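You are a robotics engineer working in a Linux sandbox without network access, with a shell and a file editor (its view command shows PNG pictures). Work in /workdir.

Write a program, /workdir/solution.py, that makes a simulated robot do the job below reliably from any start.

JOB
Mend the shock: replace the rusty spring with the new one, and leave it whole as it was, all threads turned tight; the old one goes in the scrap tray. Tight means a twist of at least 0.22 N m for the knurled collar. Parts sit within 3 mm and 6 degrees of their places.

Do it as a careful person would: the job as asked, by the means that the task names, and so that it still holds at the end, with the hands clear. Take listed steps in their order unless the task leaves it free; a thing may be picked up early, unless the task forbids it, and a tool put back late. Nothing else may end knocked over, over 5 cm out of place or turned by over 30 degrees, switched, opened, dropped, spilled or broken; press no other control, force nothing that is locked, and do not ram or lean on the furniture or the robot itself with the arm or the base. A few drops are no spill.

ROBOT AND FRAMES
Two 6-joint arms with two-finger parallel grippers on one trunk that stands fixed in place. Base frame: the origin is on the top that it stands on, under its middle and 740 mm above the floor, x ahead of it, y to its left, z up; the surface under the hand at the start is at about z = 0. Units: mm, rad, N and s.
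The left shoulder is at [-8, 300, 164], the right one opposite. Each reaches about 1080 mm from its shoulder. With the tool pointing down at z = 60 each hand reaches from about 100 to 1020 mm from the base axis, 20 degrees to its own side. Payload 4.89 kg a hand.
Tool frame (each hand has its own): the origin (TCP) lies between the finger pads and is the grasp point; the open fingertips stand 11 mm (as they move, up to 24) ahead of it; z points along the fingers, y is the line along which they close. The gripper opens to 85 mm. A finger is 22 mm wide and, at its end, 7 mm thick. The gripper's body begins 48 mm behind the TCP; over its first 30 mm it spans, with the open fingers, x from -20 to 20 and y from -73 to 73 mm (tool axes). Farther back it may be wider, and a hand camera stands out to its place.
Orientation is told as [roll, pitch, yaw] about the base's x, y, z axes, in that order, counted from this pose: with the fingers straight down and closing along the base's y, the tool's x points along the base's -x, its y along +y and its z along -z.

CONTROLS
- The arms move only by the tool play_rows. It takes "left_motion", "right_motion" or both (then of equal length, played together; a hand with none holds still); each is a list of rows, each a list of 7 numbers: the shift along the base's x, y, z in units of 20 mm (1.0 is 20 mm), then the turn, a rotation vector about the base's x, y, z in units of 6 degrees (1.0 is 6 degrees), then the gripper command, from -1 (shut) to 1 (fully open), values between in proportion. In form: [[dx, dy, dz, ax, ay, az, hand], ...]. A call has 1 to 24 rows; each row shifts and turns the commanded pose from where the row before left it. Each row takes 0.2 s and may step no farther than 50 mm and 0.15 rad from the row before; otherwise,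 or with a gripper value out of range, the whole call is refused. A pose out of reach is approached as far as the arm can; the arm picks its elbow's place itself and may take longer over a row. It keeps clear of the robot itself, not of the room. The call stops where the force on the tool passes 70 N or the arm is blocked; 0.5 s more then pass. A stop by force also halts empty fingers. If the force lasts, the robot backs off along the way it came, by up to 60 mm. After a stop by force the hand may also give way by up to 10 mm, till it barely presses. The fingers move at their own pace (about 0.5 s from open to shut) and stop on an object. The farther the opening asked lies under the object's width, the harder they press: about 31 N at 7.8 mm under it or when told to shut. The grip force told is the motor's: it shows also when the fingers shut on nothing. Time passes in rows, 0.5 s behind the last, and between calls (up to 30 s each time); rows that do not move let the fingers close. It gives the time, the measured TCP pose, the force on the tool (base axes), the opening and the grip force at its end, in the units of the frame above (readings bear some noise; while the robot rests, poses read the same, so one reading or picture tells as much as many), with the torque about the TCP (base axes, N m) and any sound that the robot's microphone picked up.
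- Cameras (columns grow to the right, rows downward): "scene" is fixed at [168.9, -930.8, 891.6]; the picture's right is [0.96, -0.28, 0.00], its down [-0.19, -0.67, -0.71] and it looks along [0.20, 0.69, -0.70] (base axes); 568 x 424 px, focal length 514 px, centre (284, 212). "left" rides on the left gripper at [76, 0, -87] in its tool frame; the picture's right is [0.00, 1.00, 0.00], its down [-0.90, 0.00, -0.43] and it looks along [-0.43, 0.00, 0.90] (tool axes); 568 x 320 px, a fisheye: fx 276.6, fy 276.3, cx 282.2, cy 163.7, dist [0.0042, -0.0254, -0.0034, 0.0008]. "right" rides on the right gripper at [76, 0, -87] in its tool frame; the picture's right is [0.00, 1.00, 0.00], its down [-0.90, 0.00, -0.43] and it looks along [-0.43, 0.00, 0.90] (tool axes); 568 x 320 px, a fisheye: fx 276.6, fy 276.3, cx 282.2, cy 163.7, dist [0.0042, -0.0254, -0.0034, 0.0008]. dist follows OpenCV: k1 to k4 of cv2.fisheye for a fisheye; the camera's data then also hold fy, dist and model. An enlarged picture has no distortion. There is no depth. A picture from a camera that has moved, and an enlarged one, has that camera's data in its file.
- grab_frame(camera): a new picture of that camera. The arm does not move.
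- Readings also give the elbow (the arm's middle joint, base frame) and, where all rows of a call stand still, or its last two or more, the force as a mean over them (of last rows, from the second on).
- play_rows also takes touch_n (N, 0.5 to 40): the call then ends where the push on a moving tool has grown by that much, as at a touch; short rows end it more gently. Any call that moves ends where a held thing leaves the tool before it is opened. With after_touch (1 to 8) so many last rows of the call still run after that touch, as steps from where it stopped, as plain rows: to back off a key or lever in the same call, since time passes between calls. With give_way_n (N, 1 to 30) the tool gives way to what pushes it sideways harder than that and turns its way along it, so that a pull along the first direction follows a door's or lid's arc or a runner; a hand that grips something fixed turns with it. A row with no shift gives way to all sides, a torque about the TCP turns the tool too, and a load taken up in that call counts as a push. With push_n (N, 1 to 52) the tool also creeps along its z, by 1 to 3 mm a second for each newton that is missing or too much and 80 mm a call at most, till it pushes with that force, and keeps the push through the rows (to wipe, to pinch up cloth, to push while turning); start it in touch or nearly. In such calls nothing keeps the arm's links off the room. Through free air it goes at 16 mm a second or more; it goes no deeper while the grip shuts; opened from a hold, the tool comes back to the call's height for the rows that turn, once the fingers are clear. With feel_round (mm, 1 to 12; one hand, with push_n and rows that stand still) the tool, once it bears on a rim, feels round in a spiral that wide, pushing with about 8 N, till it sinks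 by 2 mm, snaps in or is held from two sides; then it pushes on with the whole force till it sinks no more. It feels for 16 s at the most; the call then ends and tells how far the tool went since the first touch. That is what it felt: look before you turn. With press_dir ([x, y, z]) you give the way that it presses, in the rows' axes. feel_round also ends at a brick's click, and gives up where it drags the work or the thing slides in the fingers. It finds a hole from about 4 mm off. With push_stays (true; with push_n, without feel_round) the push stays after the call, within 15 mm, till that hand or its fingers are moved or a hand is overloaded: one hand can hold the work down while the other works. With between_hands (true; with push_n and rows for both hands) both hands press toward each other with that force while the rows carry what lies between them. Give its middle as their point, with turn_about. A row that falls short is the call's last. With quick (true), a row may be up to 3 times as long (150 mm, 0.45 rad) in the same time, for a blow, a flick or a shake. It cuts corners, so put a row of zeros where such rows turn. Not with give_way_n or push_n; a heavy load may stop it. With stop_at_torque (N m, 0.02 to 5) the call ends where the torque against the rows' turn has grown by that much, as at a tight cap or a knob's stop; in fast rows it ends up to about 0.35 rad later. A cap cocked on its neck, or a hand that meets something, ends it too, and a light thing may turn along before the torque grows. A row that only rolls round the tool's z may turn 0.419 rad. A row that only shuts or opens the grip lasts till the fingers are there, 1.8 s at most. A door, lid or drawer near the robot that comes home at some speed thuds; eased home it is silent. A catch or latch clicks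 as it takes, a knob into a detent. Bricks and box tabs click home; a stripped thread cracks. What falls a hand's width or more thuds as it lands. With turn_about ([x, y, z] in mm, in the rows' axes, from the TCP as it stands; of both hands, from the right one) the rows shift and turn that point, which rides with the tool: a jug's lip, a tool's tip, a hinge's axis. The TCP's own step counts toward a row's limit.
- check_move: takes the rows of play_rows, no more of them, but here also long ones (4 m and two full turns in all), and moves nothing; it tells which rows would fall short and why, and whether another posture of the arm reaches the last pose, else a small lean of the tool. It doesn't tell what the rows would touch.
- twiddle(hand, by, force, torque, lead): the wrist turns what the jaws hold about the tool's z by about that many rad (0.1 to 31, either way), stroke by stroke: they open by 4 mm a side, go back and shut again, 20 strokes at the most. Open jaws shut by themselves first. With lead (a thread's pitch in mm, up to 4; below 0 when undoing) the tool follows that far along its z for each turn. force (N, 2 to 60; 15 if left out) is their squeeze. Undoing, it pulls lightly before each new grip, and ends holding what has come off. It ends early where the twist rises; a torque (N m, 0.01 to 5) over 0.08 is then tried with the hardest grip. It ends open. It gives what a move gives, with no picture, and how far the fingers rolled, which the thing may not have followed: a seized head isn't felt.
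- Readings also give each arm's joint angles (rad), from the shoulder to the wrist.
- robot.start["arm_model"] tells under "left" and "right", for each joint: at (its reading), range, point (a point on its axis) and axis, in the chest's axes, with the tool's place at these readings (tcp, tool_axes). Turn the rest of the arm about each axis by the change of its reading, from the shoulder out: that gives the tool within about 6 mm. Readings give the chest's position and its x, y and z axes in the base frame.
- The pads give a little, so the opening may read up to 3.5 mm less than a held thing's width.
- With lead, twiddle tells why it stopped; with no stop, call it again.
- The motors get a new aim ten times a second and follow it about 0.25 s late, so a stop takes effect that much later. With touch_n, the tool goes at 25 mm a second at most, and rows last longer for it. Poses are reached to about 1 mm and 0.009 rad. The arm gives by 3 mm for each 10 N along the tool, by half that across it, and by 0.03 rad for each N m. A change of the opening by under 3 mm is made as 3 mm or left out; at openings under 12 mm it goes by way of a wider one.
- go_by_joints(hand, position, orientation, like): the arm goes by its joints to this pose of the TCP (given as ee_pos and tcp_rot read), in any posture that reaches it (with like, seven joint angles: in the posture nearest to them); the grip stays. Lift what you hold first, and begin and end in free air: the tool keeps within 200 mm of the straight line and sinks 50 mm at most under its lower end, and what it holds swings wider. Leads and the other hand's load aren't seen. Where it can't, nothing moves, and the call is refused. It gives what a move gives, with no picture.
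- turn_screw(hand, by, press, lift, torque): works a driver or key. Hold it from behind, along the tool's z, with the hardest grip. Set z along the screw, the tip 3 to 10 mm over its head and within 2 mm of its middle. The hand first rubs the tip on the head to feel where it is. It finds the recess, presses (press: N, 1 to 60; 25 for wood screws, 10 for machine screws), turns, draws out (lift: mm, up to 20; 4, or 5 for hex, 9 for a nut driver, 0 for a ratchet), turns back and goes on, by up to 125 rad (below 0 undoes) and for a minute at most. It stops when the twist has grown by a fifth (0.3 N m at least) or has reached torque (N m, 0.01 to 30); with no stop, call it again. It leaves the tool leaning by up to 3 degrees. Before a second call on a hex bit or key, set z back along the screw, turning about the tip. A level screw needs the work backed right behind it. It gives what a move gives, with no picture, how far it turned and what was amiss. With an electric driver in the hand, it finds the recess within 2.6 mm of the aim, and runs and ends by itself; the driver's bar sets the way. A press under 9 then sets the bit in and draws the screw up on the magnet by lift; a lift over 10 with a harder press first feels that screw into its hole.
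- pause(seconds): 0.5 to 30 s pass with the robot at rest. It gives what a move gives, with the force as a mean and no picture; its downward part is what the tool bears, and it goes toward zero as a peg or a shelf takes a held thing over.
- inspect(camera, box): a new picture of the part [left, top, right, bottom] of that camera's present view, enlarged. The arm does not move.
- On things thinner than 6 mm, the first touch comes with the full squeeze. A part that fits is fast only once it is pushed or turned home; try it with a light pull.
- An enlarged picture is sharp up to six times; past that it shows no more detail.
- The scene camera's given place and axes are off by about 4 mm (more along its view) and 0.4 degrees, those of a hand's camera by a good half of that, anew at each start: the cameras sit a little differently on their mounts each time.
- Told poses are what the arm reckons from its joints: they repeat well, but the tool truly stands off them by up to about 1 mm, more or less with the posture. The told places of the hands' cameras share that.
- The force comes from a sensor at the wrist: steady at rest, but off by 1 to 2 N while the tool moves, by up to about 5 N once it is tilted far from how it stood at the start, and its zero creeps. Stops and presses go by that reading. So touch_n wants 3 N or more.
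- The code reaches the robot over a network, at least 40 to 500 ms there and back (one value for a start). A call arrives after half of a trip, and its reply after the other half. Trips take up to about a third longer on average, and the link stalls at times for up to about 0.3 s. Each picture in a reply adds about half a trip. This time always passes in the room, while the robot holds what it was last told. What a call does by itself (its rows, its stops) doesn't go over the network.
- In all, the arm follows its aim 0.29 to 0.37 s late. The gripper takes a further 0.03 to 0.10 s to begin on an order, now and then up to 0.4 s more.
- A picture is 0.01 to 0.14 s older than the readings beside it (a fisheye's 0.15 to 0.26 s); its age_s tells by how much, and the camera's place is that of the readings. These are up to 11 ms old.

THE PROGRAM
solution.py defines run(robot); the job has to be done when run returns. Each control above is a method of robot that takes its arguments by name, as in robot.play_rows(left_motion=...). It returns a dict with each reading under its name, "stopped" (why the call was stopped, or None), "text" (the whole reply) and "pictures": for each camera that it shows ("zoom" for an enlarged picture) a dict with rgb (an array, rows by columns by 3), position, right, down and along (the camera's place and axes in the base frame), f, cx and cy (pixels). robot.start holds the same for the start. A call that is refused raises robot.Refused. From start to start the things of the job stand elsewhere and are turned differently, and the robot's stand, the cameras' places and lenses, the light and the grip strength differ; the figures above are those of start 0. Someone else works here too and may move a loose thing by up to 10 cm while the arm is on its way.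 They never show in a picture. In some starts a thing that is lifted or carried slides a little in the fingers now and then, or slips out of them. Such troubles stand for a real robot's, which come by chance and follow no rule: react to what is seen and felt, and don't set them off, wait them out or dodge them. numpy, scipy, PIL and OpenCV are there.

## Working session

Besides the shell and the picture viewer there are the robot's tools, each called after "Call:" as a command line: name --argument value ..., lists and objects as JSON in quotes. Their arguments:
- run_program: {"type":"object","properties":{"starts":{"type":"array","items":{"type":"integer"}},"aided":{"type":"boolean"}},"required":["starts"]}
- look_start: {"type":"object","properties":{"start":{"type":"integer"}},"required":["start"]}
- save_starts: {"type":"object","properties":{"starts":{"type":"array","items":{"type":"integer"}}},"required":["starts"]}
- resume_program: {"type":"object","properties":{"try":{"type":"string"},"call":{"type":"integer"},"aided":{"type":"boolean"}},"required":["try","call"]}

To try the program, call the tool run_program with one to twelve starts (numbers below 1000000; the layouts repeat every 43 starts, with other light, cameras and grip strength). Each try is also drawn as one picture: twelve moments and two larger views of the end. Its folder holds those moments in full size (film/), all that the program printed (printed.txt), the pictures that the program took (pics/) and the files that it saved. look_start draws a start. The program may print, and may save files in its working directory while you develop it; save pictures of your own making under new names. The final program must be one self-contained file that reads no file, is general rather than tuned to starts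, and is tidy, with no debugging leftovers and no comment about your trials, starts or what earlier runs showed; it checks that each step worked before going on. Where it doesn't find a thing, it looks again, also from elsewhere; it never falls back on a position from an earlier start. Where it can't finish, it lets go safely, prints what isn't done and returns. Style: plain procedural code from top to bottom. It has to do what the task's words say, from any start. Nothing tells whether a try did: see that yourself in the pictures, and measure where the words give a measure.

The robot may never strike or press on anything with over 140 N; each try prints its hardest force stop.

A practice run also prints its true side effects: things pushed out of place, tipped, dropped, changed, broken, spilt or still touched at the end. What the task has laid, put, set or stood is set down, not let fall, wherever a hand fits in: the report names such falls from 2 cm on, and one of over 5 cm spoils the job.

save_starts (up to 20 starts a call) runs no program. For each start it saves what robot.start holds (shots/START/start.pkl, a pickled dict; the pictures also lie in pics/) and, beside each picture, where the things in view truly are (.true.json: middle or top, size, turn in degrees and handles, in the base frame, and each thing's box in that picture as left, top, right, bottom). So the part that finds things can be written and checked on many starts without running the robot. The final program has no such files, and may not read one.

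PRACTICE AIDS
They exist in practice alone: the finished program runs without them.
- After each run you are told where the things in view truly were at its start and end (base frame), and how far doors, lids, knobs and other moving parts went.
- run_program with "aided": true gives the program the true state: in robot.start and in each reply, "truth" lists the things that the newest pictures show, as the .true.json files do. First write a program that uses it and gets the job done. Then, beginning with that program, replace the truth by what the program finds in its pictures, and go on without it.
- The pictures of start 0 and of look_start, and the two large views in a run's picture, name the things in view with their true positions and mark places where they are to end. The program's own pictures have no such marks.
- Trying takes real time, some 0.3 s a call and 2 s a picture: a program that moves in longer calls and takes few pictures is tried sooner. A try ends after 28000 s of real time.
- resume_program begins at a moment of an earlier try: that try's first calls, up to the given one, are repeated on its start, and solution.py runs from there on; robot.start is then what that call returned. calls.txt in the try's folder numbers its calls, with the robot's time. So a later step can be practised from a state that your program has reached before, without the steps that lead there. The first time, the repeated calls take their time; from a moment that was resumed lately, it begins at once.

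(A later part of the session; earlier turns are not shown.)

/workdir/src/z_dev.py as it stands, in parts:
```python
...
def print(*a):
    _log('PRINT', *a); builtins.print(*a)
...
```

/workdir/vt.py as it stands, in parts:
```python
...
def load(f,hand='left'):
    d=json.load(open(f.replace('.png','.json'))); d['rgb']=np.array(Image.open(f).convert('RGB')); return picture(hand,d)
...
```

View /workdir/runs/019_start6/film.png

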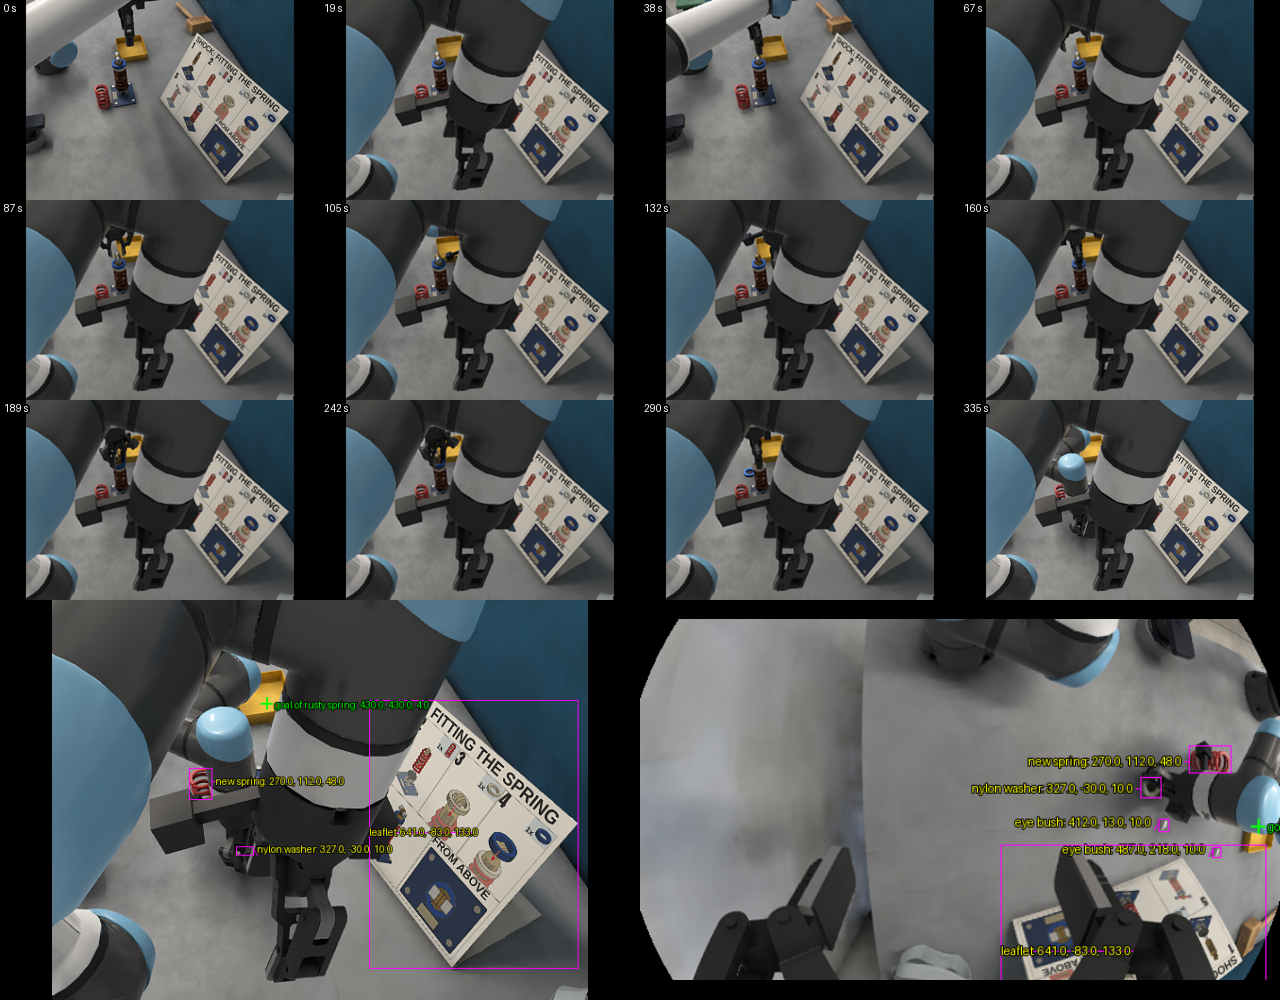

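View /workdir/runs/019_start27/film.png

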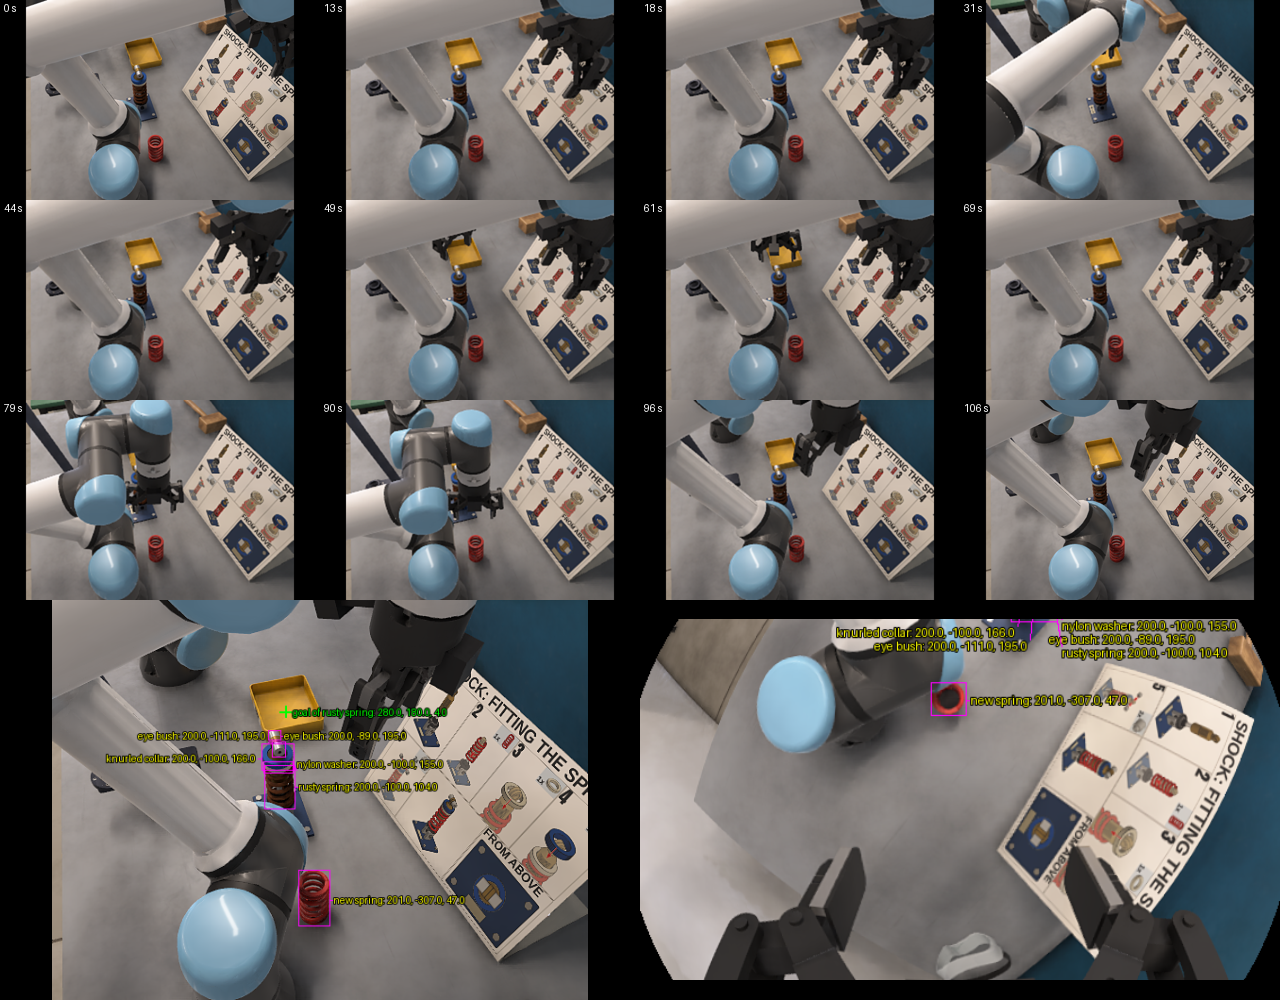

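```bash
cd /workdir && python3 - <<'E'
import pickle, numpy as np, json, glob
s=pickle.load(open('shots/27/start.pkl','rb'))
for h in ('left','right'):
    m=s['arm_model'][h]
    print(h)
    for k,v in m.items(): print(' ',k,v)
print(s['chest position'], s['chest axes'], s['left_joint angles'], s['right_joint angles'], s['left_elbow'])
print([k for k in s])
for i in range(40):
    s=pickle.load(open(f'shots/{i}/start.pkl','rb'))
    T={}
    for f in glob.glob(f'shots/{i}/pics/*.true.json'):
        d=json.load(open(f)); d=d if isinstance(d,list) else d.get('things',d.get('truth'))
        for t in d: T[t['name']]=t
    c=np.array(s['chest position']);A=np.array(s['chest axes'])
    F={h:c+np.array(s['arm_model'][h]['point'][0])@A for h in ('left','right')}
    def P(n): return np.array(T[n].get('centre') or T[n].get('middle')) if n in T else np.full(3,np.nan)
    sp,sh=P('new spring'),P('knurled collar')
    print(i,'shock',sh[:2],'spring',sp[:2],'dL %.0f dR %.0f'%tuple(np.hypot(*(sp-F[h])[:2]) for h in F),'feet',F['left'].round(),F['right'].round(),'leaf',P('leaflet')[:2], 'R0',np.round(s['right_ee_pos']),'L0',np.round(s['left_ee_pos']))
E
```

```text
left
  at [0.48189, 0.35465, 0.0, 1.06099, 1.41564, 1.5708, 0.48084]
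  range [[-2.96706, 2.96706], [-1.65806, 1.95477], [0.0, 0.0], [0.03491, 2.86234], [-1.15192, 4.76475], [-2.96706, 2.96706], [-3.05433, 3.05433]]
  point [[60.0, 420.0, 0.0], [-4.0, 297.7, 0.0], [-4.0, 297.7, 0.0], [187.5, 345.4, 398.6], [530.7, 165.9, 459.2], [471.8, 53.4, 459.2], [560.4, 7.0, 359.2]]
  axis [[0.0, 0.0, -1.0], [0.4635, 0.8861, 0.0], [0.0, 0.0, 0.0], [0.4635, 0.8861, 0.0], [-0.4635, -0.8861, 0.0], [0.8861, -0.4635, 0.0], [0.0, 0.0, 1.0]]
  slides [False, False, False, False, False, False, False]
  tcp [560.4, 7.0, 217.1]
  tool_axes [[-1.0, 0.0012, 0.0], [0.0012, 1.0, 0.0], [0.0, 0.0, -1.0]]
right
  at [-0.27995, -0.35011, 0.0, 1.60186, 1.25227, 1.57062, -0.27803]
  range [[-2.96706, 2.96706], [-1.65806, 1.95477], [0.0, 0.0], [0.03491, 2.86234], [-1.15192, 4.76475], [-2.96706, 2.96706], [-3.05433, 3.05433]]
  point [[60.0, -420.0, 0.0], [98.1, -287.4, 0.0], [98.1, -287.4, 0.0], [-78.2, -373.0, 399.2], [279.5, -475.8, 522.2], [314.6, -353.8, 522.2], [410.8, -381.4, 422.3]]
  axis [[0.0, 0.0, 1.0], [0.2763, 0.9611, 0.0], [0.0, 0.0, 0.0], [0.2763, 0.9611, 0.0], [-0.2763, -0.9611, 0.0], [-0.9611, 0.2763, -0.0005], [0.0006, 0.0, -1.0]]
  slides [False, False, False, False, False, False, False]
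  tcp [410.9, -381.4, 280.2]
  tool_axes [[-1.0, 0.002, -0.0006], [0.002, 1.0, 0.0], [0.0006, 0.0, -1.0]]
[0.0, -0.0, 164.0] [[1.0, 0.0, 0.0], [0.0, 1.0, 0.0], [0.0, 0.0, 1.0]] [0.482, 0.354, 0.0, 1.061, 1.415, 1.571, 0.48] [-0.279, -0.351, 0.0, 1.602, 1.251, 1.571, -0.278] [187.9, 345.2, 563.1]
['stopped', 'text', 't', 'left_ee_pos', 'left_tcp_rot', 'left_wrist_force', 'left_wrist_torque', 'left_grip_width', 'left_finger_force', 'left_joint angles', 'left_elbow', 'right_ee_pos', 'right_tcp_rot', 'right_wrist_force', 'right_wrist_torque', 'right_grip_width', 'right_finger_force', 'right_joint angles', 'right_elbow', 'chest position', 'chest axes', 'pictures', 'arm_model']
0 shock [ 350. -150.] spring [ 249. -208.] dL 656 dR 284 feet [ 60. 420. 164.] [  60. -420.  164.] leaf [ 684. -441.] R0 [ 548. -498.  376.] L0 [474.  32. 395.]
1 shock [ 350. -150.] spring [270. -98.] dL 559 dR 384 feet [ 60. 420. 164.] [  60. -420.  164.] leaf [nan nan] R0 [ 442. -346.  457.] L0 [465.  97. 399.]
2 shock [350.  50.] spring [ 371. -132.] dL 633 dR 424 feet [ 60. 420. 164.] [  60. -420.  164.] leaf [ 721. -206.] R0 [465. -95. 378.] L0 [564. 443. 392.]
3 shock [250. -50.] spring [ 266. -205.] dL 658 dR 298 feet [ 60. 420. 164.] [  60. -420.  164.] leaf [ 643. -266.] R0 [ 468. -309.  440.] L0 [462. 107. 410.]
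4 shock [350. -50.] spring [ 305. -290.] dL 751 dR 277 feet [ 60. 420. 164.] [  60. -420.  164.] leaf [nan nan] R0 [ 458. -324.  470.] L0 [364. 134. 476.]
5 shock [350. -50.] spring [ 492. -147.] dL 713 dR 511 feet [ 60. 420. 164.] [  60. -420.  164.] leaf [ 671. -200.] R0 [ 537. -292.  409.] L0 [516. 220. 425.]
6 shock [350. 150.] spring [270. 112.] dL 373 dR 572 feet [ 60. 420. 164.] [  60. -420.  164.] leaf [641. -83.] R0 [383.  60. 346.] L0 [351. 438. 467.]
7 shock [350. -50.] spring [ 365. -274.] dL 758 dR 338 feet [ 60. 420. 164.] [  60. -420.  164.] leaf [ 677. -260.] R0 [ 481. -288.  406.] L0 [459. 121. 393.]
8 shock [ 350. -150.] spring [ 438. -147.] dL 682 dR 466 feet [ 60. 420. 164.] [  60. -420.  164.] leaf [ 731. -289.] R0 [ 488. -376.  437.] L0 [474.  41. 427.]
9 shock [350.  50.] spring [ 436. -142.] dL 676 dR 468 feet [ 60. 420. 164.] [  60. -420.  164.] leaf [nan nan] R0 [377. -94. 447.] L0 [573. 415. 380.]
10 shock [350. -50.] spring [ 476. -164.] dL 717 dR 488 feet [ 60. 420. 164.] [  60. -420.  164.] leaf [ 722. -266.] R0 [ 512. -314.  402.] L0 [445. 166. 425.]
11 shock [350. 150.] spring [195. 125.] dL 324 dR 562 feet [ 60. 420. 164.] [  60. -420.  164.] leaf [695. -67.] R0 [385.  50. 367.] L0 [409. 444. 371.]
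12 shock [250. -50.] spring [ 213. -148.] dL 588 dR 312 feet [ 60. 420. 164.] [  60. -420.  164.] leaf [ 532. -303.] R0 [ 489. -274.  372.] L0 [442. 175. 433.]
13 shock [ 350. -150.] spring [ 303. -272.] dL 734 dR 284 feet [ 60. 420. 164.] [  60. -420.  164.] leaf [ 589. -289.] R0 [ 500. -452.  392.] L0 [474.  14. 446.]
14 shock [250.  50.] spring [255. -86.] dL 542 dR 387 feet [ 60. 420. 164.] [  60. -420.  164.] leaf [ 489. -159.] R0 [470. -67. 420.] L0 [477. 462. 404.]
15 shock [300.   0.] spring [153. -61.] dL 490 dR 371 feet [ 60. 420. 164.] [  60. -420.  164.] leaf [ 565. -257.] R0 [464. -98. 410.] L0 [502. 252. 371.]
16 shock [ 350. -150.] spring [ 257. -161.] dL 614 dR 325 feet [ 60. 420. 164.] [  60. -420.  164.] leaf [ 657. -313.] R0 [ 474. -372.  463.] L0 [474.  29. 436.]
17 shock [350. -50.] spring [ 493. -125.] dL 696 dR 524 feet [ 60. 420. 164.] [  60. -420.  164.] leaf [ 692. -211.] R0 [ 486. -281.  431.] L0 [530. 185. 374.]
18 shock [350.   0.] spring [267. -91.] dL 551 dR 389 feet [ 60. 420. 164.] [  60. -420.  164.] leaf [ 641. -163.] R0 [ 462. -111.  412.] L0 [407. 245. 472.]
19 shock [ 350. -150.] spring [ 194. -213.] dL 647 dR 247 feet [ 60. 420. 164.] [  60. -420.  164.] leaf [ 585. -412.] R0 [ 416. -376.  378.] L0 [475.  17. 388.]
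20 shock [350. -50.] spring [ 429. -183.] dL 707 dR 439 feet [ 60. 420. 164.] [  60. -420.  164.] leaf [ 648. -205.] R0 [ 502. -251.  407.] L0 [520. 212. 411.]
21 shock [ 350. -150.] spring [359. -64.] dL 569 dR 465 feet [ 60. 420. 164.] [  60. -420.  164.] leaf [ 620. -391.] R0 [ 560. -363.  375.] L0 [458. 123. 406.]
22 shock [ 350. -150.] spring [ 238. -382.] dL 821 dR 182 feet [ 60. 420. 164.] [  60. -420.  164.] leaf [nan nan] R0 [ 415. -378.  425.] L0 [475.   1. 401.]
23 shock [250. -50.] spring [ 159. -107.] dL 536 dR 328 feet [ 60. 420. 164.] [  60. -420.  164.] leaf [ 550. -186.] R0 [ 580. -350.  375.] L0 [580. 266. 376.]
24 shock [350. 150.] spring [405.  60.] dL 499 dR 591 feet [ 60. 420. 164.] [  60. -420.  164.] leaf [733. -28.] R0 [472.  51. 428.] L0 [413. 524. 475.]
25 shock [250. -50.] spring [ 289. -266.] dL 723 dR 276 feet [ 60. 420. 164.] [  60. -420.  164.] leaf [ 532. -323.] R0 [ 501. -251.  418.] L0 [532. 178. 372.]
26 shock [350. 150.] spring [395. 282.] dL 362 dR 778 feet [ 60. 420. 164.] [  60. -420.  164.] leaf [nan nan] R0 [383.  65. 454.] L0 [465. 541. 421.]
27 shock [ 200. -100.] spring [ 197. -306.] dL 739 dR 178 feet [ 60. 420. 164.] [  60. -420.  164.] leaf [ 507. -251.] R0 [ 411. -381.  444.] L0 [560.   7. 381.]
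28 shock [250. -50.] spring [ 404. -264.] dL 766 dR 378 feet [ 60. 420. 164.] [  60. -420.  164.] leaf [ 650. -211.] R0 [ 461. -320.  457.] L0 [462. 107. 379.]
29 shock [250.  50.] spring [ 208. -137.] dL 576 dR 319 feet [ 60. 420. 164.] [  60. -420.  164.] leaf [ 495. -132.] R0 [380. -82. 430.] L0 [501. 358. 421.]
30 shock [250.  50.] spring [ 290. -112.] dL 580 dR 384 feet [ 60. 420. 164.] [  60. -420.  164.] leaf [ 571. -175.] R0 [377. -91. 475.] L0 [554. 374. 390.]
31 shock [250.  50.] spring [171.  46.] dL 390 dR 479 feet [ 60. 420. 164.] [  60. -420.  164.] leaf [559. -97.] R0 [475.  -4. 419.] L0 [388. 406. 456.]
32 shock [ 350. -150.] spring [ 353. -268.] dL 748 dR 330 feet [ 60. 420. 164.] [  60. -420.  164.] leaf [nan nan] R0 [ 415. -448.  469.] L0 [475.   1. 425.]
33 shock [350. -50.] spring [ 487. -154.] dL 715 dR 503 feet [ 60. 420. 164.] [  60. -420.  164.] leaf [ 694. -233.] R0 [ 523. -204.  407.] L0 [512. 230. 412.]
34 shock [250. -50.] spring [ 198. -162.] dL 598 dR 293 feet [ 60. 420. 164.] [  60. -420.  164.] leaf [ 536. -226.] R0 [ 486. -280.  420.] L0 [457. 127. 396.]
35 shock [250.  50.] spring [224. -89.] dL 535 dR 370 feet [ 60. 420. 164.] [  60. -420.  164.] leaf [ 471. -103.] R0 [385. -48. 475.] L0 [438. 351. 441.]
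36 shock [350. -50.] spring [ 291. -177.] dL 640 dR 335 feet [ 60. 420. 164.] [  60. -420.  164.] leaf [ 604. -231.] R0 [ 441. -176.  426.] L0 [511. 232. 410.]
37 shock [ 350. -150.] spring [368. -14.] dL 532 dR 510 feet [ 60. 420. 164.] [  60. -420.  164.] leaf [ 628. -400.] R0 [ 484. -284.  401.] L0 [459. 122. 429.]
38 shock [350. -50.] spring [ 333. -161.] dL 642 dR 376 feet [ 60. 420. 164.] [  60. -420.  164.] leaf [ 603. -200.] R0 [ 506. -243.  410.] L0 [530. 185. 367.]
39 shock [250.  50.] spring [ 237. -274.] dL 716 dR 230 feet [ 60. 420. 164.] [  60. -420.  164.] leaf [ 486. -224.] R0 [ 463. -106.  391.] L0 [484. 284. 418.]
```

```bash
cd /workdir && tail -32 runs/019_start27/log.txt | cut -c1-330; grep -h "check_move" -r runs/*/calls.txt | head -5
```

```text
  #52 80.8 r [195.8, -303.9, 255.2] [0.0, 0.0, -1.834] F [-0.2, 0.3, -0.3] Tz -0.01 w 85.3 0.1 
  #53 82.1 r [195.9, -303.9, 228.2] [0.0, 0.0, -1.834] F [-0.2, 0.0, 0.1] Tz -0.02 w 85.3 0.0 right hand out of reach, approached as far as the arm can: row 2 (row 2: the arm would meet the robot's body; short by 30.0 mm and 0.0 rad)
PRINT Trying to find the new spring: the right hand fell short of its aim.
  #54 83.4 r [196.2, -303.8, 254.3] [0.0, 0.0, -1.834] F [0.2, 0.4, -0.4] Tz -0.02 w 85.3 0.0 
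* colour_guesses new spring [[196.0, -304.0, 0.0], [456.0, -232.0, 0.0], [196.0, -392.0, 0.0], [212.0, -244.0, 0.0]] cpu 0.2
  #55 84.8 r [196.1, -303.8, 254.3] [0.0, 0.0, -1.834] F [0.4, 0.3, -0.7] Tz -0.02 w 85.3 0.0 
  #56 85.9 r [196.0, -304.0, 228.2] [-0.002, 0.0, -1.834] F [-0.2, 0.3, 0.3] Tz 0.0 w 85.3 0.0 right hand out of reach, approached as far as the arm can: row 1 (row 1: the arm would meet the robot's body; short by 4.0 mm and 0.0 rad)
PRINT Trying to find the new spring: the right hand fell short of its aim.
  #57 87.3 r [196.3, -303.7, 254.9] [0.0, 0.0, -1.834] F [-0.2, 0.0, -0.3] Tz -0.03 w 85.3 0.2 
* colour_guesses new spring [[196.0, -304.0, 0.0], [456.0, -232.0, 0.0], [196.0, -392.0, 0.0], [212.0, -244.0, 0.0]] cpu 0.2
  #58 88.6 r [196.3, -303.7, 254.8] [0.0, 0.0, -1.826] F [0.0, 0.1, -0.3] Tz -0.03 w 85.3 0.1 
  #59 90.0 r [196.0, -303.9, 227.5] [0.0, 0.0, -1.826] F [-0.5, -0.1, 0.5] Tz -0.01 w 85.3 0.1 right hand out of reach, approached as far as the arm can: row 2 (row 2: the arm would meet the robot's body; short by 30.0 mm and 0.0 rad)
PRINT Trying to find the new spring: the right hand fell short of its aim.
  #60 91.3 r [196.3, -303.6, 254.9] [0.0, 0.0, -1.826] F [0.0, 0.0, -0.1] Tz -0.02 w 85.3 0.1 
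PRINT Not done: find the new spring; pull out the first bush; pull out the second bush; unscrew the collar; lift off the washer; put the rusty spring in the scrap tray; fit the new spring; fit the washer; screw the collar tight; push in the first bush; push in the second bush; squeeze the bushes home.
STEP take the hands clear call 60
  #61 93.2 r [195.5, -303.8, 449.9] [0.002, 0.0, -1.826] F [0.4, 0.1, -0.4] Tz -0.02 w 85.3 0.1 
  #62 95.6 r [246.6, -347.4, 450.3] [0.003, 0.115, -1.135] F [0.5, 0.1, -0.1] Tz -0.02 w 85.3 0.0 the right upper arm leant on something, up to 108 N | hardest press of base, trunk or arm so far: 105 N | stopped in row 8 (right hand): the arm was blocked (upper arm on something outside); the commanded pose is now the measured on
PRINT Trying to take the hands clear: the right hand was stopped: stopped in row 8 (right hand): the arm was blocked (upper arm on something outside); the commanded pose is now the measured one.
  #63 96.7 r [246.2, -347.2, 450.2] [0.003, 0.114, -1.142] F [0.1, 0.3, 0.3] Tz -0.02 w 85.3 0.1 the right upper arm leant on something, up to 10 N | hardest press of base, trunk or arm so far: 105 N
  #64 98.0 r [252.4, -352.2, 450.7] [0.004, 0.128, -1.049] F [-0.2, 0.1, -0.4] Tz -0.03 w 85.3 0.1 the right upper arm leant on something, up to 74 N | hardest press of base, trunk or arm so far: 105 N | stopped in row 3 (right hand): the arm was blocked (upper arm on something outside); the commanded pose is now the measured on
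PRINT Trying to take the hands clear: the right hand was stopped: stopped in row 3 (right hand): the arm was blocked (upper arm on something outside); the commanded pose is now the measured one.
  #65 99.2 r [252.4, -352.1, 450.8] [0.003, 0.129, -1.049] F [-0.1, 0.4, 0.1] Tz -0.02 w 85.3 0.2 the right upper arm leant on something, up to 35 N | hardest press of base, trunk or arm so far: 105 N
  #66 100.3 r [256.0, -355.6, 451.2] [0.003, 0.138, -0.989] F [0.3, -0.4, -0.1] Tz -0.01 w 85.3 0.1 the right upper arm leant on something, up to 83 N | hardest press of base, trunk or arm so far: 105 N | stopped in row 3 (right hand): the arm was blocked (upper arm on something outside); the commanded pose is now the measured o
PRINT Trying to take the hands clear: the right hand was stopped: stopped in row 3 (right hand): the arm was blocked (upper arm on something outside); the commanded pose is now the measured one.
  #67 101.5 r [255.9, -355.5, 451.2] [0.003, 0.138, -0.989] F [0.7, -0.1, -0.1] Tz -0.01 w 85.3 0.1 the right upper arm leant on something, up to 48 N | hardest press of base, trunk or arm so far: 105 N
  #68 102.6 r [258.4, -357.6, 452.0] [0.005, 0.143, -0.95] F [-0.2, 0.6, -0.5] Tz -0.01 w 85.3 0.0 the right upper arm leant on something, up to 80 N | hardest press of base, trunk or arm so far: 105 N | stopped in row 3 (right hand): the arm was blocked (upper arm on something outside); the commanded pose is now the measured on
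PRINT Trying to take the hands clear: the right hand was stopped: stopped in row 3 (right hand): the arm was blocked (upper arm on something outside); the commanded pose is now the measured one.
  #69 103.8 r [258.4, -357.5, 452.1] [0.005, 0.141, -0.948] F [-0.2, 0.7, -0.1] Tz -0.01 w 85.3 0.0 the right upper arm leant on something, up to 43 N | hardest press of base, trunk or arm so far: 105 N
  #70 105.0 r [261.7, -360.4, 452.8] [0.007, 0.147, -0.904] F [0.2, 0.1, -0.5] Tz -0.02 w 85.3 0.0 the right upper arm leant on something, up to 80 N | hardest press of base, trunk or arm so far: 105 N | stopped in row 3 (right hand): the arm was blocked (upper arm on something outside); the commanded pose is now the measured on
PRINT Trying to take the hands clear: the right hand was stopped: stopped in row 3 (right hand): the arm was blocked (upper arm on something outside); the commanded pose is now the measured one.
  #71 106.1 r [261.6, -360.3, 452.8] [0.007, 0.147, -0.904] F [-0.1, 0.2, -0.2] Tz -0.01 w 85.3 0.1 the right upper arm leant on something, up to 38 N | hardest press of base, trunk or arm so far: 105 N
```

```bash
cd /workdir && for r in 019_start0 019_start4; do echo == $r; grep -B7 -A14 'PRINT.*slipped' runs/$r/log.txt | cut -c1-250; done
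```

```text
== 019_start0
  #52 73.4 l [349.5, -110.9, 211.8] [0.002, -0.004, -1.571] F [-0.8, -0.3, 0.0] Tz -0.01 w 18.7 30.6 
  #53 74.5 l [349.5, -110.9, 254.2] [0.002, -0.004, -1.571] F [-0.4, -0.2, -0.3] Tz -0.01 w 18.7 30.9 
  #54 inspect left
* check_hold first bush inhand [-6.2, -0.0, 18.2] ax [-1.0, -0.003, 0.012] ph -18 world [349.5, -117.1, 236.0] [0.9] true [([349.0, -119.0, 237.0], 27.0, 90), ([350.0, -161.0, 195.0], 90.0, 90)] cpu 0.1
* free_spot first bush [276.0, -20.0, 0.0] cpu 0.0
  #55 76.8 l [271.3, -15.1, 254.6] [-0.005, 0.0, -0.787] F [-0.1, 0.0, 0.2] Tz -0.01 w 18.7 31.0 
  #56 78.2 l [271.0, -15.5, 128.5] [0.0, 0.0, -0.787] F [0.3, -1.0, 0.3] Tz 0.02 w 0.0 25.2 heard: thud | stopped in row 4 (left hand): the held thing left the tool; the commanded pose is now the measured one
PRINT Trying to pull out the first bush: the first bush slipped out of the fingers.
  #57 80.4 l [271.3, -15.1, 255.4] [0.0, -0.002, -0.787] F [-0.4, -0.2, 0.2] Tz 0.01 w 0.0 25.0 
  #58 82.0 l [271.3, -15.1, 255.4] [0.0, -0.002, -0.787] F [-0.5, -0.3, 0.1] Tz 0.01 w 85.3 0.0 
  #59 83.2 l [271.1, -15.0, 320.5] [0.0, -0.002, -0.787] F [-0.4, 0.0, -0.9] Tz -0.02 w 85.3 0.2 
  #60 84.3 l [271.2, -15.0, 320.3] [0.0, -0.002, 0.002] F [-0.1, -0.3, -0.6] Tz 0.0 w 85.3 0.2 
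  #61 85.3 l [271.1, -15.0, 320.3] [0.0, -0.002, 0.0] F [0.1, 0.1, -0.4] Tz 0.0 w 85.3 0.1 
  #62 inspect left
* fit_resting first bush [295.8, -106.7, 9.8] ax [-0.972, -0.022, -0.236] ph 0 0.24 [0.1, 0.09, 0.07, 0.07, 0.09, 0.13, 0.07, 0.11] true [([221.0, 38.0, 10.0], 45.0, 90), ([350.0, -161.0, 195.0], 90.0, 90)] cpu 1.0
* fit_resting first bush [217.4, 36.6, 9.3] ax [0.743, -0.669, 0.0] ph -41 0.68 [0.26, 0.29, 0.29, 0.3, 0.32, 0.34, 0.26, 0.27] true [([221.0, 38.0, 10.0], 45.0, 90), ([350.0, -161.0, 195.0], 90.0, 90)] cpu 0.9
* fit_resting first bush [316.5, -161.2, 8.4] ax [0.958, 0.015, 0.285] ph 5 0.63 [0.34, 0.36, 0.27, 0.27, 0.39, 0.4, 0.42, 0.45] true [([221.0, 38.0, 10.0], 45.0, 90), ([350.0, -161.0, 195.0], 90.0, 90)] cpu 1.0
* fit_resting first bush [417.1, 44.2, 9.3] ax [-0.303, 0.953, 0.0] ph 107 0.28 [0.28, 0.49, 0.22, 0.22, 0.23, 0.25, 0.26, 0.34] true [([221.0, 38.0, 10.0], 45.0, 90), ([350.0, -161.0, 195.0], 90.0, 90)] cpu 0.9
  #63 91.3 l [218.1, 36.3, 255.3] [-0.002, 0.0, -0.783] F [0.4, 0.0, 0.0] Tz 0.0 w 85.3 0.1 
  #64 92.9 l [217.8, 37.2, 95.2] [-0.002, 0.002, -0.782] F [0.0, 0.3, 0.4] Tz 0.01 w 85.3 0.0 
  #65 inspect left
* fit_resting first bush [218.7, 38.7, 9.3] ax [0.719, -0.695, 0.0] ph -44 0.89 [0.43, 0.43, 0.27, 0.27, 0.52, 0.62, 0.31, 0.45] true [([221.0, 38.0, 10.0], 45.0, 90), ([350.0, -161.0, 195.0], 90.0, 90)] cpu 0.3
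== 019_start4
  #164 283.7 l [350.1, -51.0, 177.3] [0.0, -0.002, -0.007] F [0.5, 0.5, 0.4] Tz 0.01 w 68.4 0.1 
  #165 284.7 l [349.2, -50.1, 177.3] [-0.002, -0.002, -0.007] F [0.5, 0.2, 0.2] Tz 0.01 w 68.4 0.1 
  #166 287.1 l [349.7, -49.7, 161.7] [0.0, -0.002, -0.007] F [0.1, 0.5, -0.2] Tz 0.0 w 68.4 0.1 
  #167 288.1 l [349.7, -49.8, 161.7] [0.0, -0.002, -0.007] F [-0.1, 0.4, -0.2] Tz 0.0 w 68.4 0.0 
  #168 290.0 l [349.6, -49.8, 162.0] [0.0, -0.003, -0.002] F [-0.2, 0.3, -0.1] Tz 0.0 w 48.8 30.3 
  #169 291.4 l [349.5, -49.8, 173.1] [0.0, -0.002, -0.003] F [0.2, 0.1, -2.6] Tz 0.0 w 48.8 30.0 
  #170 293.9 l [349.2, -49.5, 296.2] [-0.004, -0.005, -0.003] F [0.5, -0.5, -0.1] Tz -0.01 w 0.0 21.9 stopped in row 9 (left hand): the held thing left the tool; the commanded pose is now the measured one
PRINT Trying to put the rusty spring in the scrap tray: the rusty spring slipped out of the fingers.
  #171 294.8 l [349.3, -49.6, 296.3] [-0.004, -0.005, -0.003] F [0.4, -0.6, -0.3] Tz -0.02 w 0.0 22.2 
  #172 296.4 l [349.3, -49.6, 296.2] [-0.004, -0.004, -0.003] F [0.2, -0.5, -0.4] Tz -0.01 w 85.2 0.0 
  #173 297.4 l [350.2, -50.3, 296.5] [0.002, 0.002, -0.003] F [0.6, 0.2, 0.2] Tz -0.02 w 85.2 0.1 
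  #174 298.7 l [350.0, -50.2, 255.2] [0.004, 0.003, -0.003] F [0.4, 0.0, 0.3] Tz 0.0 w 85.2 0.2 
  #175 inspect left
* look_on_shock rusty spring [347.8, -50.5, 109.5] ax [0.014, 0.015, 1.0] ph -119 [0.57, 0.57, 0.54] true [([350.0, -50.0, 104.0], -96.0, 0)] cpu 0.4
  #176 300.8 l [350.1, -50.2, 255.2] [0.002, 0.002, -1.307] F [0.6, -0.1, 0.2] Tz 0.0 w 85.2 0.1 
  #177 301.7 l [347.8, -50.9, 255.2] [0.002, 0.002, -1.306] F [0.7, 0.4, 0.2] Tz 0.0 w 85.2 0.0 
  #178 303.0 l [347.4, -50.7, 208.2] [0.002, 0.003, -1.306] F [0.6, -0.1, 0.1] Tz 0.0 w 85.2 0.1 
  #179 304.2 l [347.4, -50.7, 208.0] [0.002, 0.003, -1.306] F [0.5, 0.2, 0.4] Tz 0.02 w 68.4 0.0 
  #180 305.1 l [347.9, -50.7, 184.1] [0.002, 0.003, -1.306] F [0.8, 0.6, 0.5] Tz 0.01 w 68.4 0.0 
  #181 307.6 l [347.9, -50.8, 167.8] [0.002, 0.002, -1.306] F [0.3, 0.4, 0.3] Tz 0.0 w 68.4 0.0 
  #182 308.6 l [347.9, -50.8, 167.8] [0.002, 0.003, -1.306] F [0.3, 0.2, 0.3] Tz 0.01 w 68.4 0.1 
  #183 310.7 l [348.9, -50.7, 168.4] [0.005, 0.0, -1.304] F [4.5, 0.3, 2.0] Tz 0.03 w 48.8 30.7 
--
  #206 344.3 r [304.7, -289.5, 121.4] [-0.004, 0.002, -0.524] F [0.0, 0.1, 0.6] Tz 0.02 w 68.0 0.0 
  #207 346.7 r [304.8, -289.5, 105.4] [0.005, 0.0, -0.524] F [0.1, -0.1, 0.4] Tz 0.0 w 68.0 0.1 
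  #208 347.8 r [304.7, -289.5, 105.3] [0.005, 0.0, -0.524] F [-0.3, 0.1, 0.5] Tz 0.0 w 68.0 0.1 
  #209 349.7 r [304.5, -289.6, 105.5] [0.003, 0.0, -0.524] F [0.0, 0.6, 0.5] Tz 0.01 w 48.8 30.5 
  #210 350.9 r [304.0, -289.4, 124.8] [0.003, 0.0, -0.524] F [-0.4, -0.8, -2.7] Tz -0.01 w 48.8 30.7 
  #211 352.9 r [304.2, -289.5, 330.0] [0.003, 0.0, -0.524] F [-0.6, 0.4, -3.2] Tz -0.02 w 48.8 30.7 
  #212 354.4 r [326.5, -171.3, 330.1] [-0.002, -0.002, -0.923] F [0.0, -0.8, -0.3] Tz -0.01 w 0.0 25.3 heard: thud | stopped in row 4 (right hand): the held thing left the tool; the commanded pose is now the measured one
PRINT Trying to fit the new spring: the new spring slipped out of the fingers.
  #213 355.4 r [326.5, -171.2, 330.0] [0.0, 0.0, -0.923] F [-0.3, -0.6, 0.0] Tz 0.0 w 0.0 25.1 
  #214 356.4 l [329.7, 419.2, 449.8] [-0.002, 0.299, -0.002] F [0.1, -0.9, 0.1] Tz -0.03 w 68.4 0.1 
  #215 357.8 r [326.5, -171.5, 449.8] [0.002, -0.002, -0.923] F [0.0, 0.4, -0.4] Tz 0.0 w 0.0 24.5 
  #216 360.4 r [329.7, -419.9, 449.7] [0.007, 0.302, 0.0] F [0.0, -0.7, 0.7] Tz -0.03 w 0.0 25.1 
  #217 grab_frame left
  #218 grab_frame right
  #219 362.9 r [329.6, -149.8, 450.2] [-0.002, 0.304, 0.0] F [0.1, -0.8, 0.3] Tz -0.05 w 0.0 24.2 
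  #220 grab_frame right
  #221 365.2 r [329.6, -420.3, 449.7] [0.007, 0.304, 0.0] F [0.2, -0.3, 0.6] Tz -0.02 w 0.0 25.5 
  #222 367.4 l [329.5, 149.4, 449.9] [0.002, 0.299, 0.0] F [-0.2, -0.4, 0.3] Tz -0.02 w 68.4 0.1 
  #223 grab_frame left
* colour_guesses new spring [[228.0, -324.0, 0.0], [180.0, -360.0, 0.0], [236.0, -264.0, 0.0]] cpu 0.2
  #224 370.0 l [329.1, 419.6, 450.4] [-0.005, 0.299, 0.0] F [0.3, -1.2, 0.1] Tz -0.05 w 68.4 0.0 
  #225 371.6 r [329.9, -420.3, 450.2] [0.003, 0.304, 0.0] F [-0.9, -0.1, 0.5] Tz -0.01 w 85.2 0.1 
```

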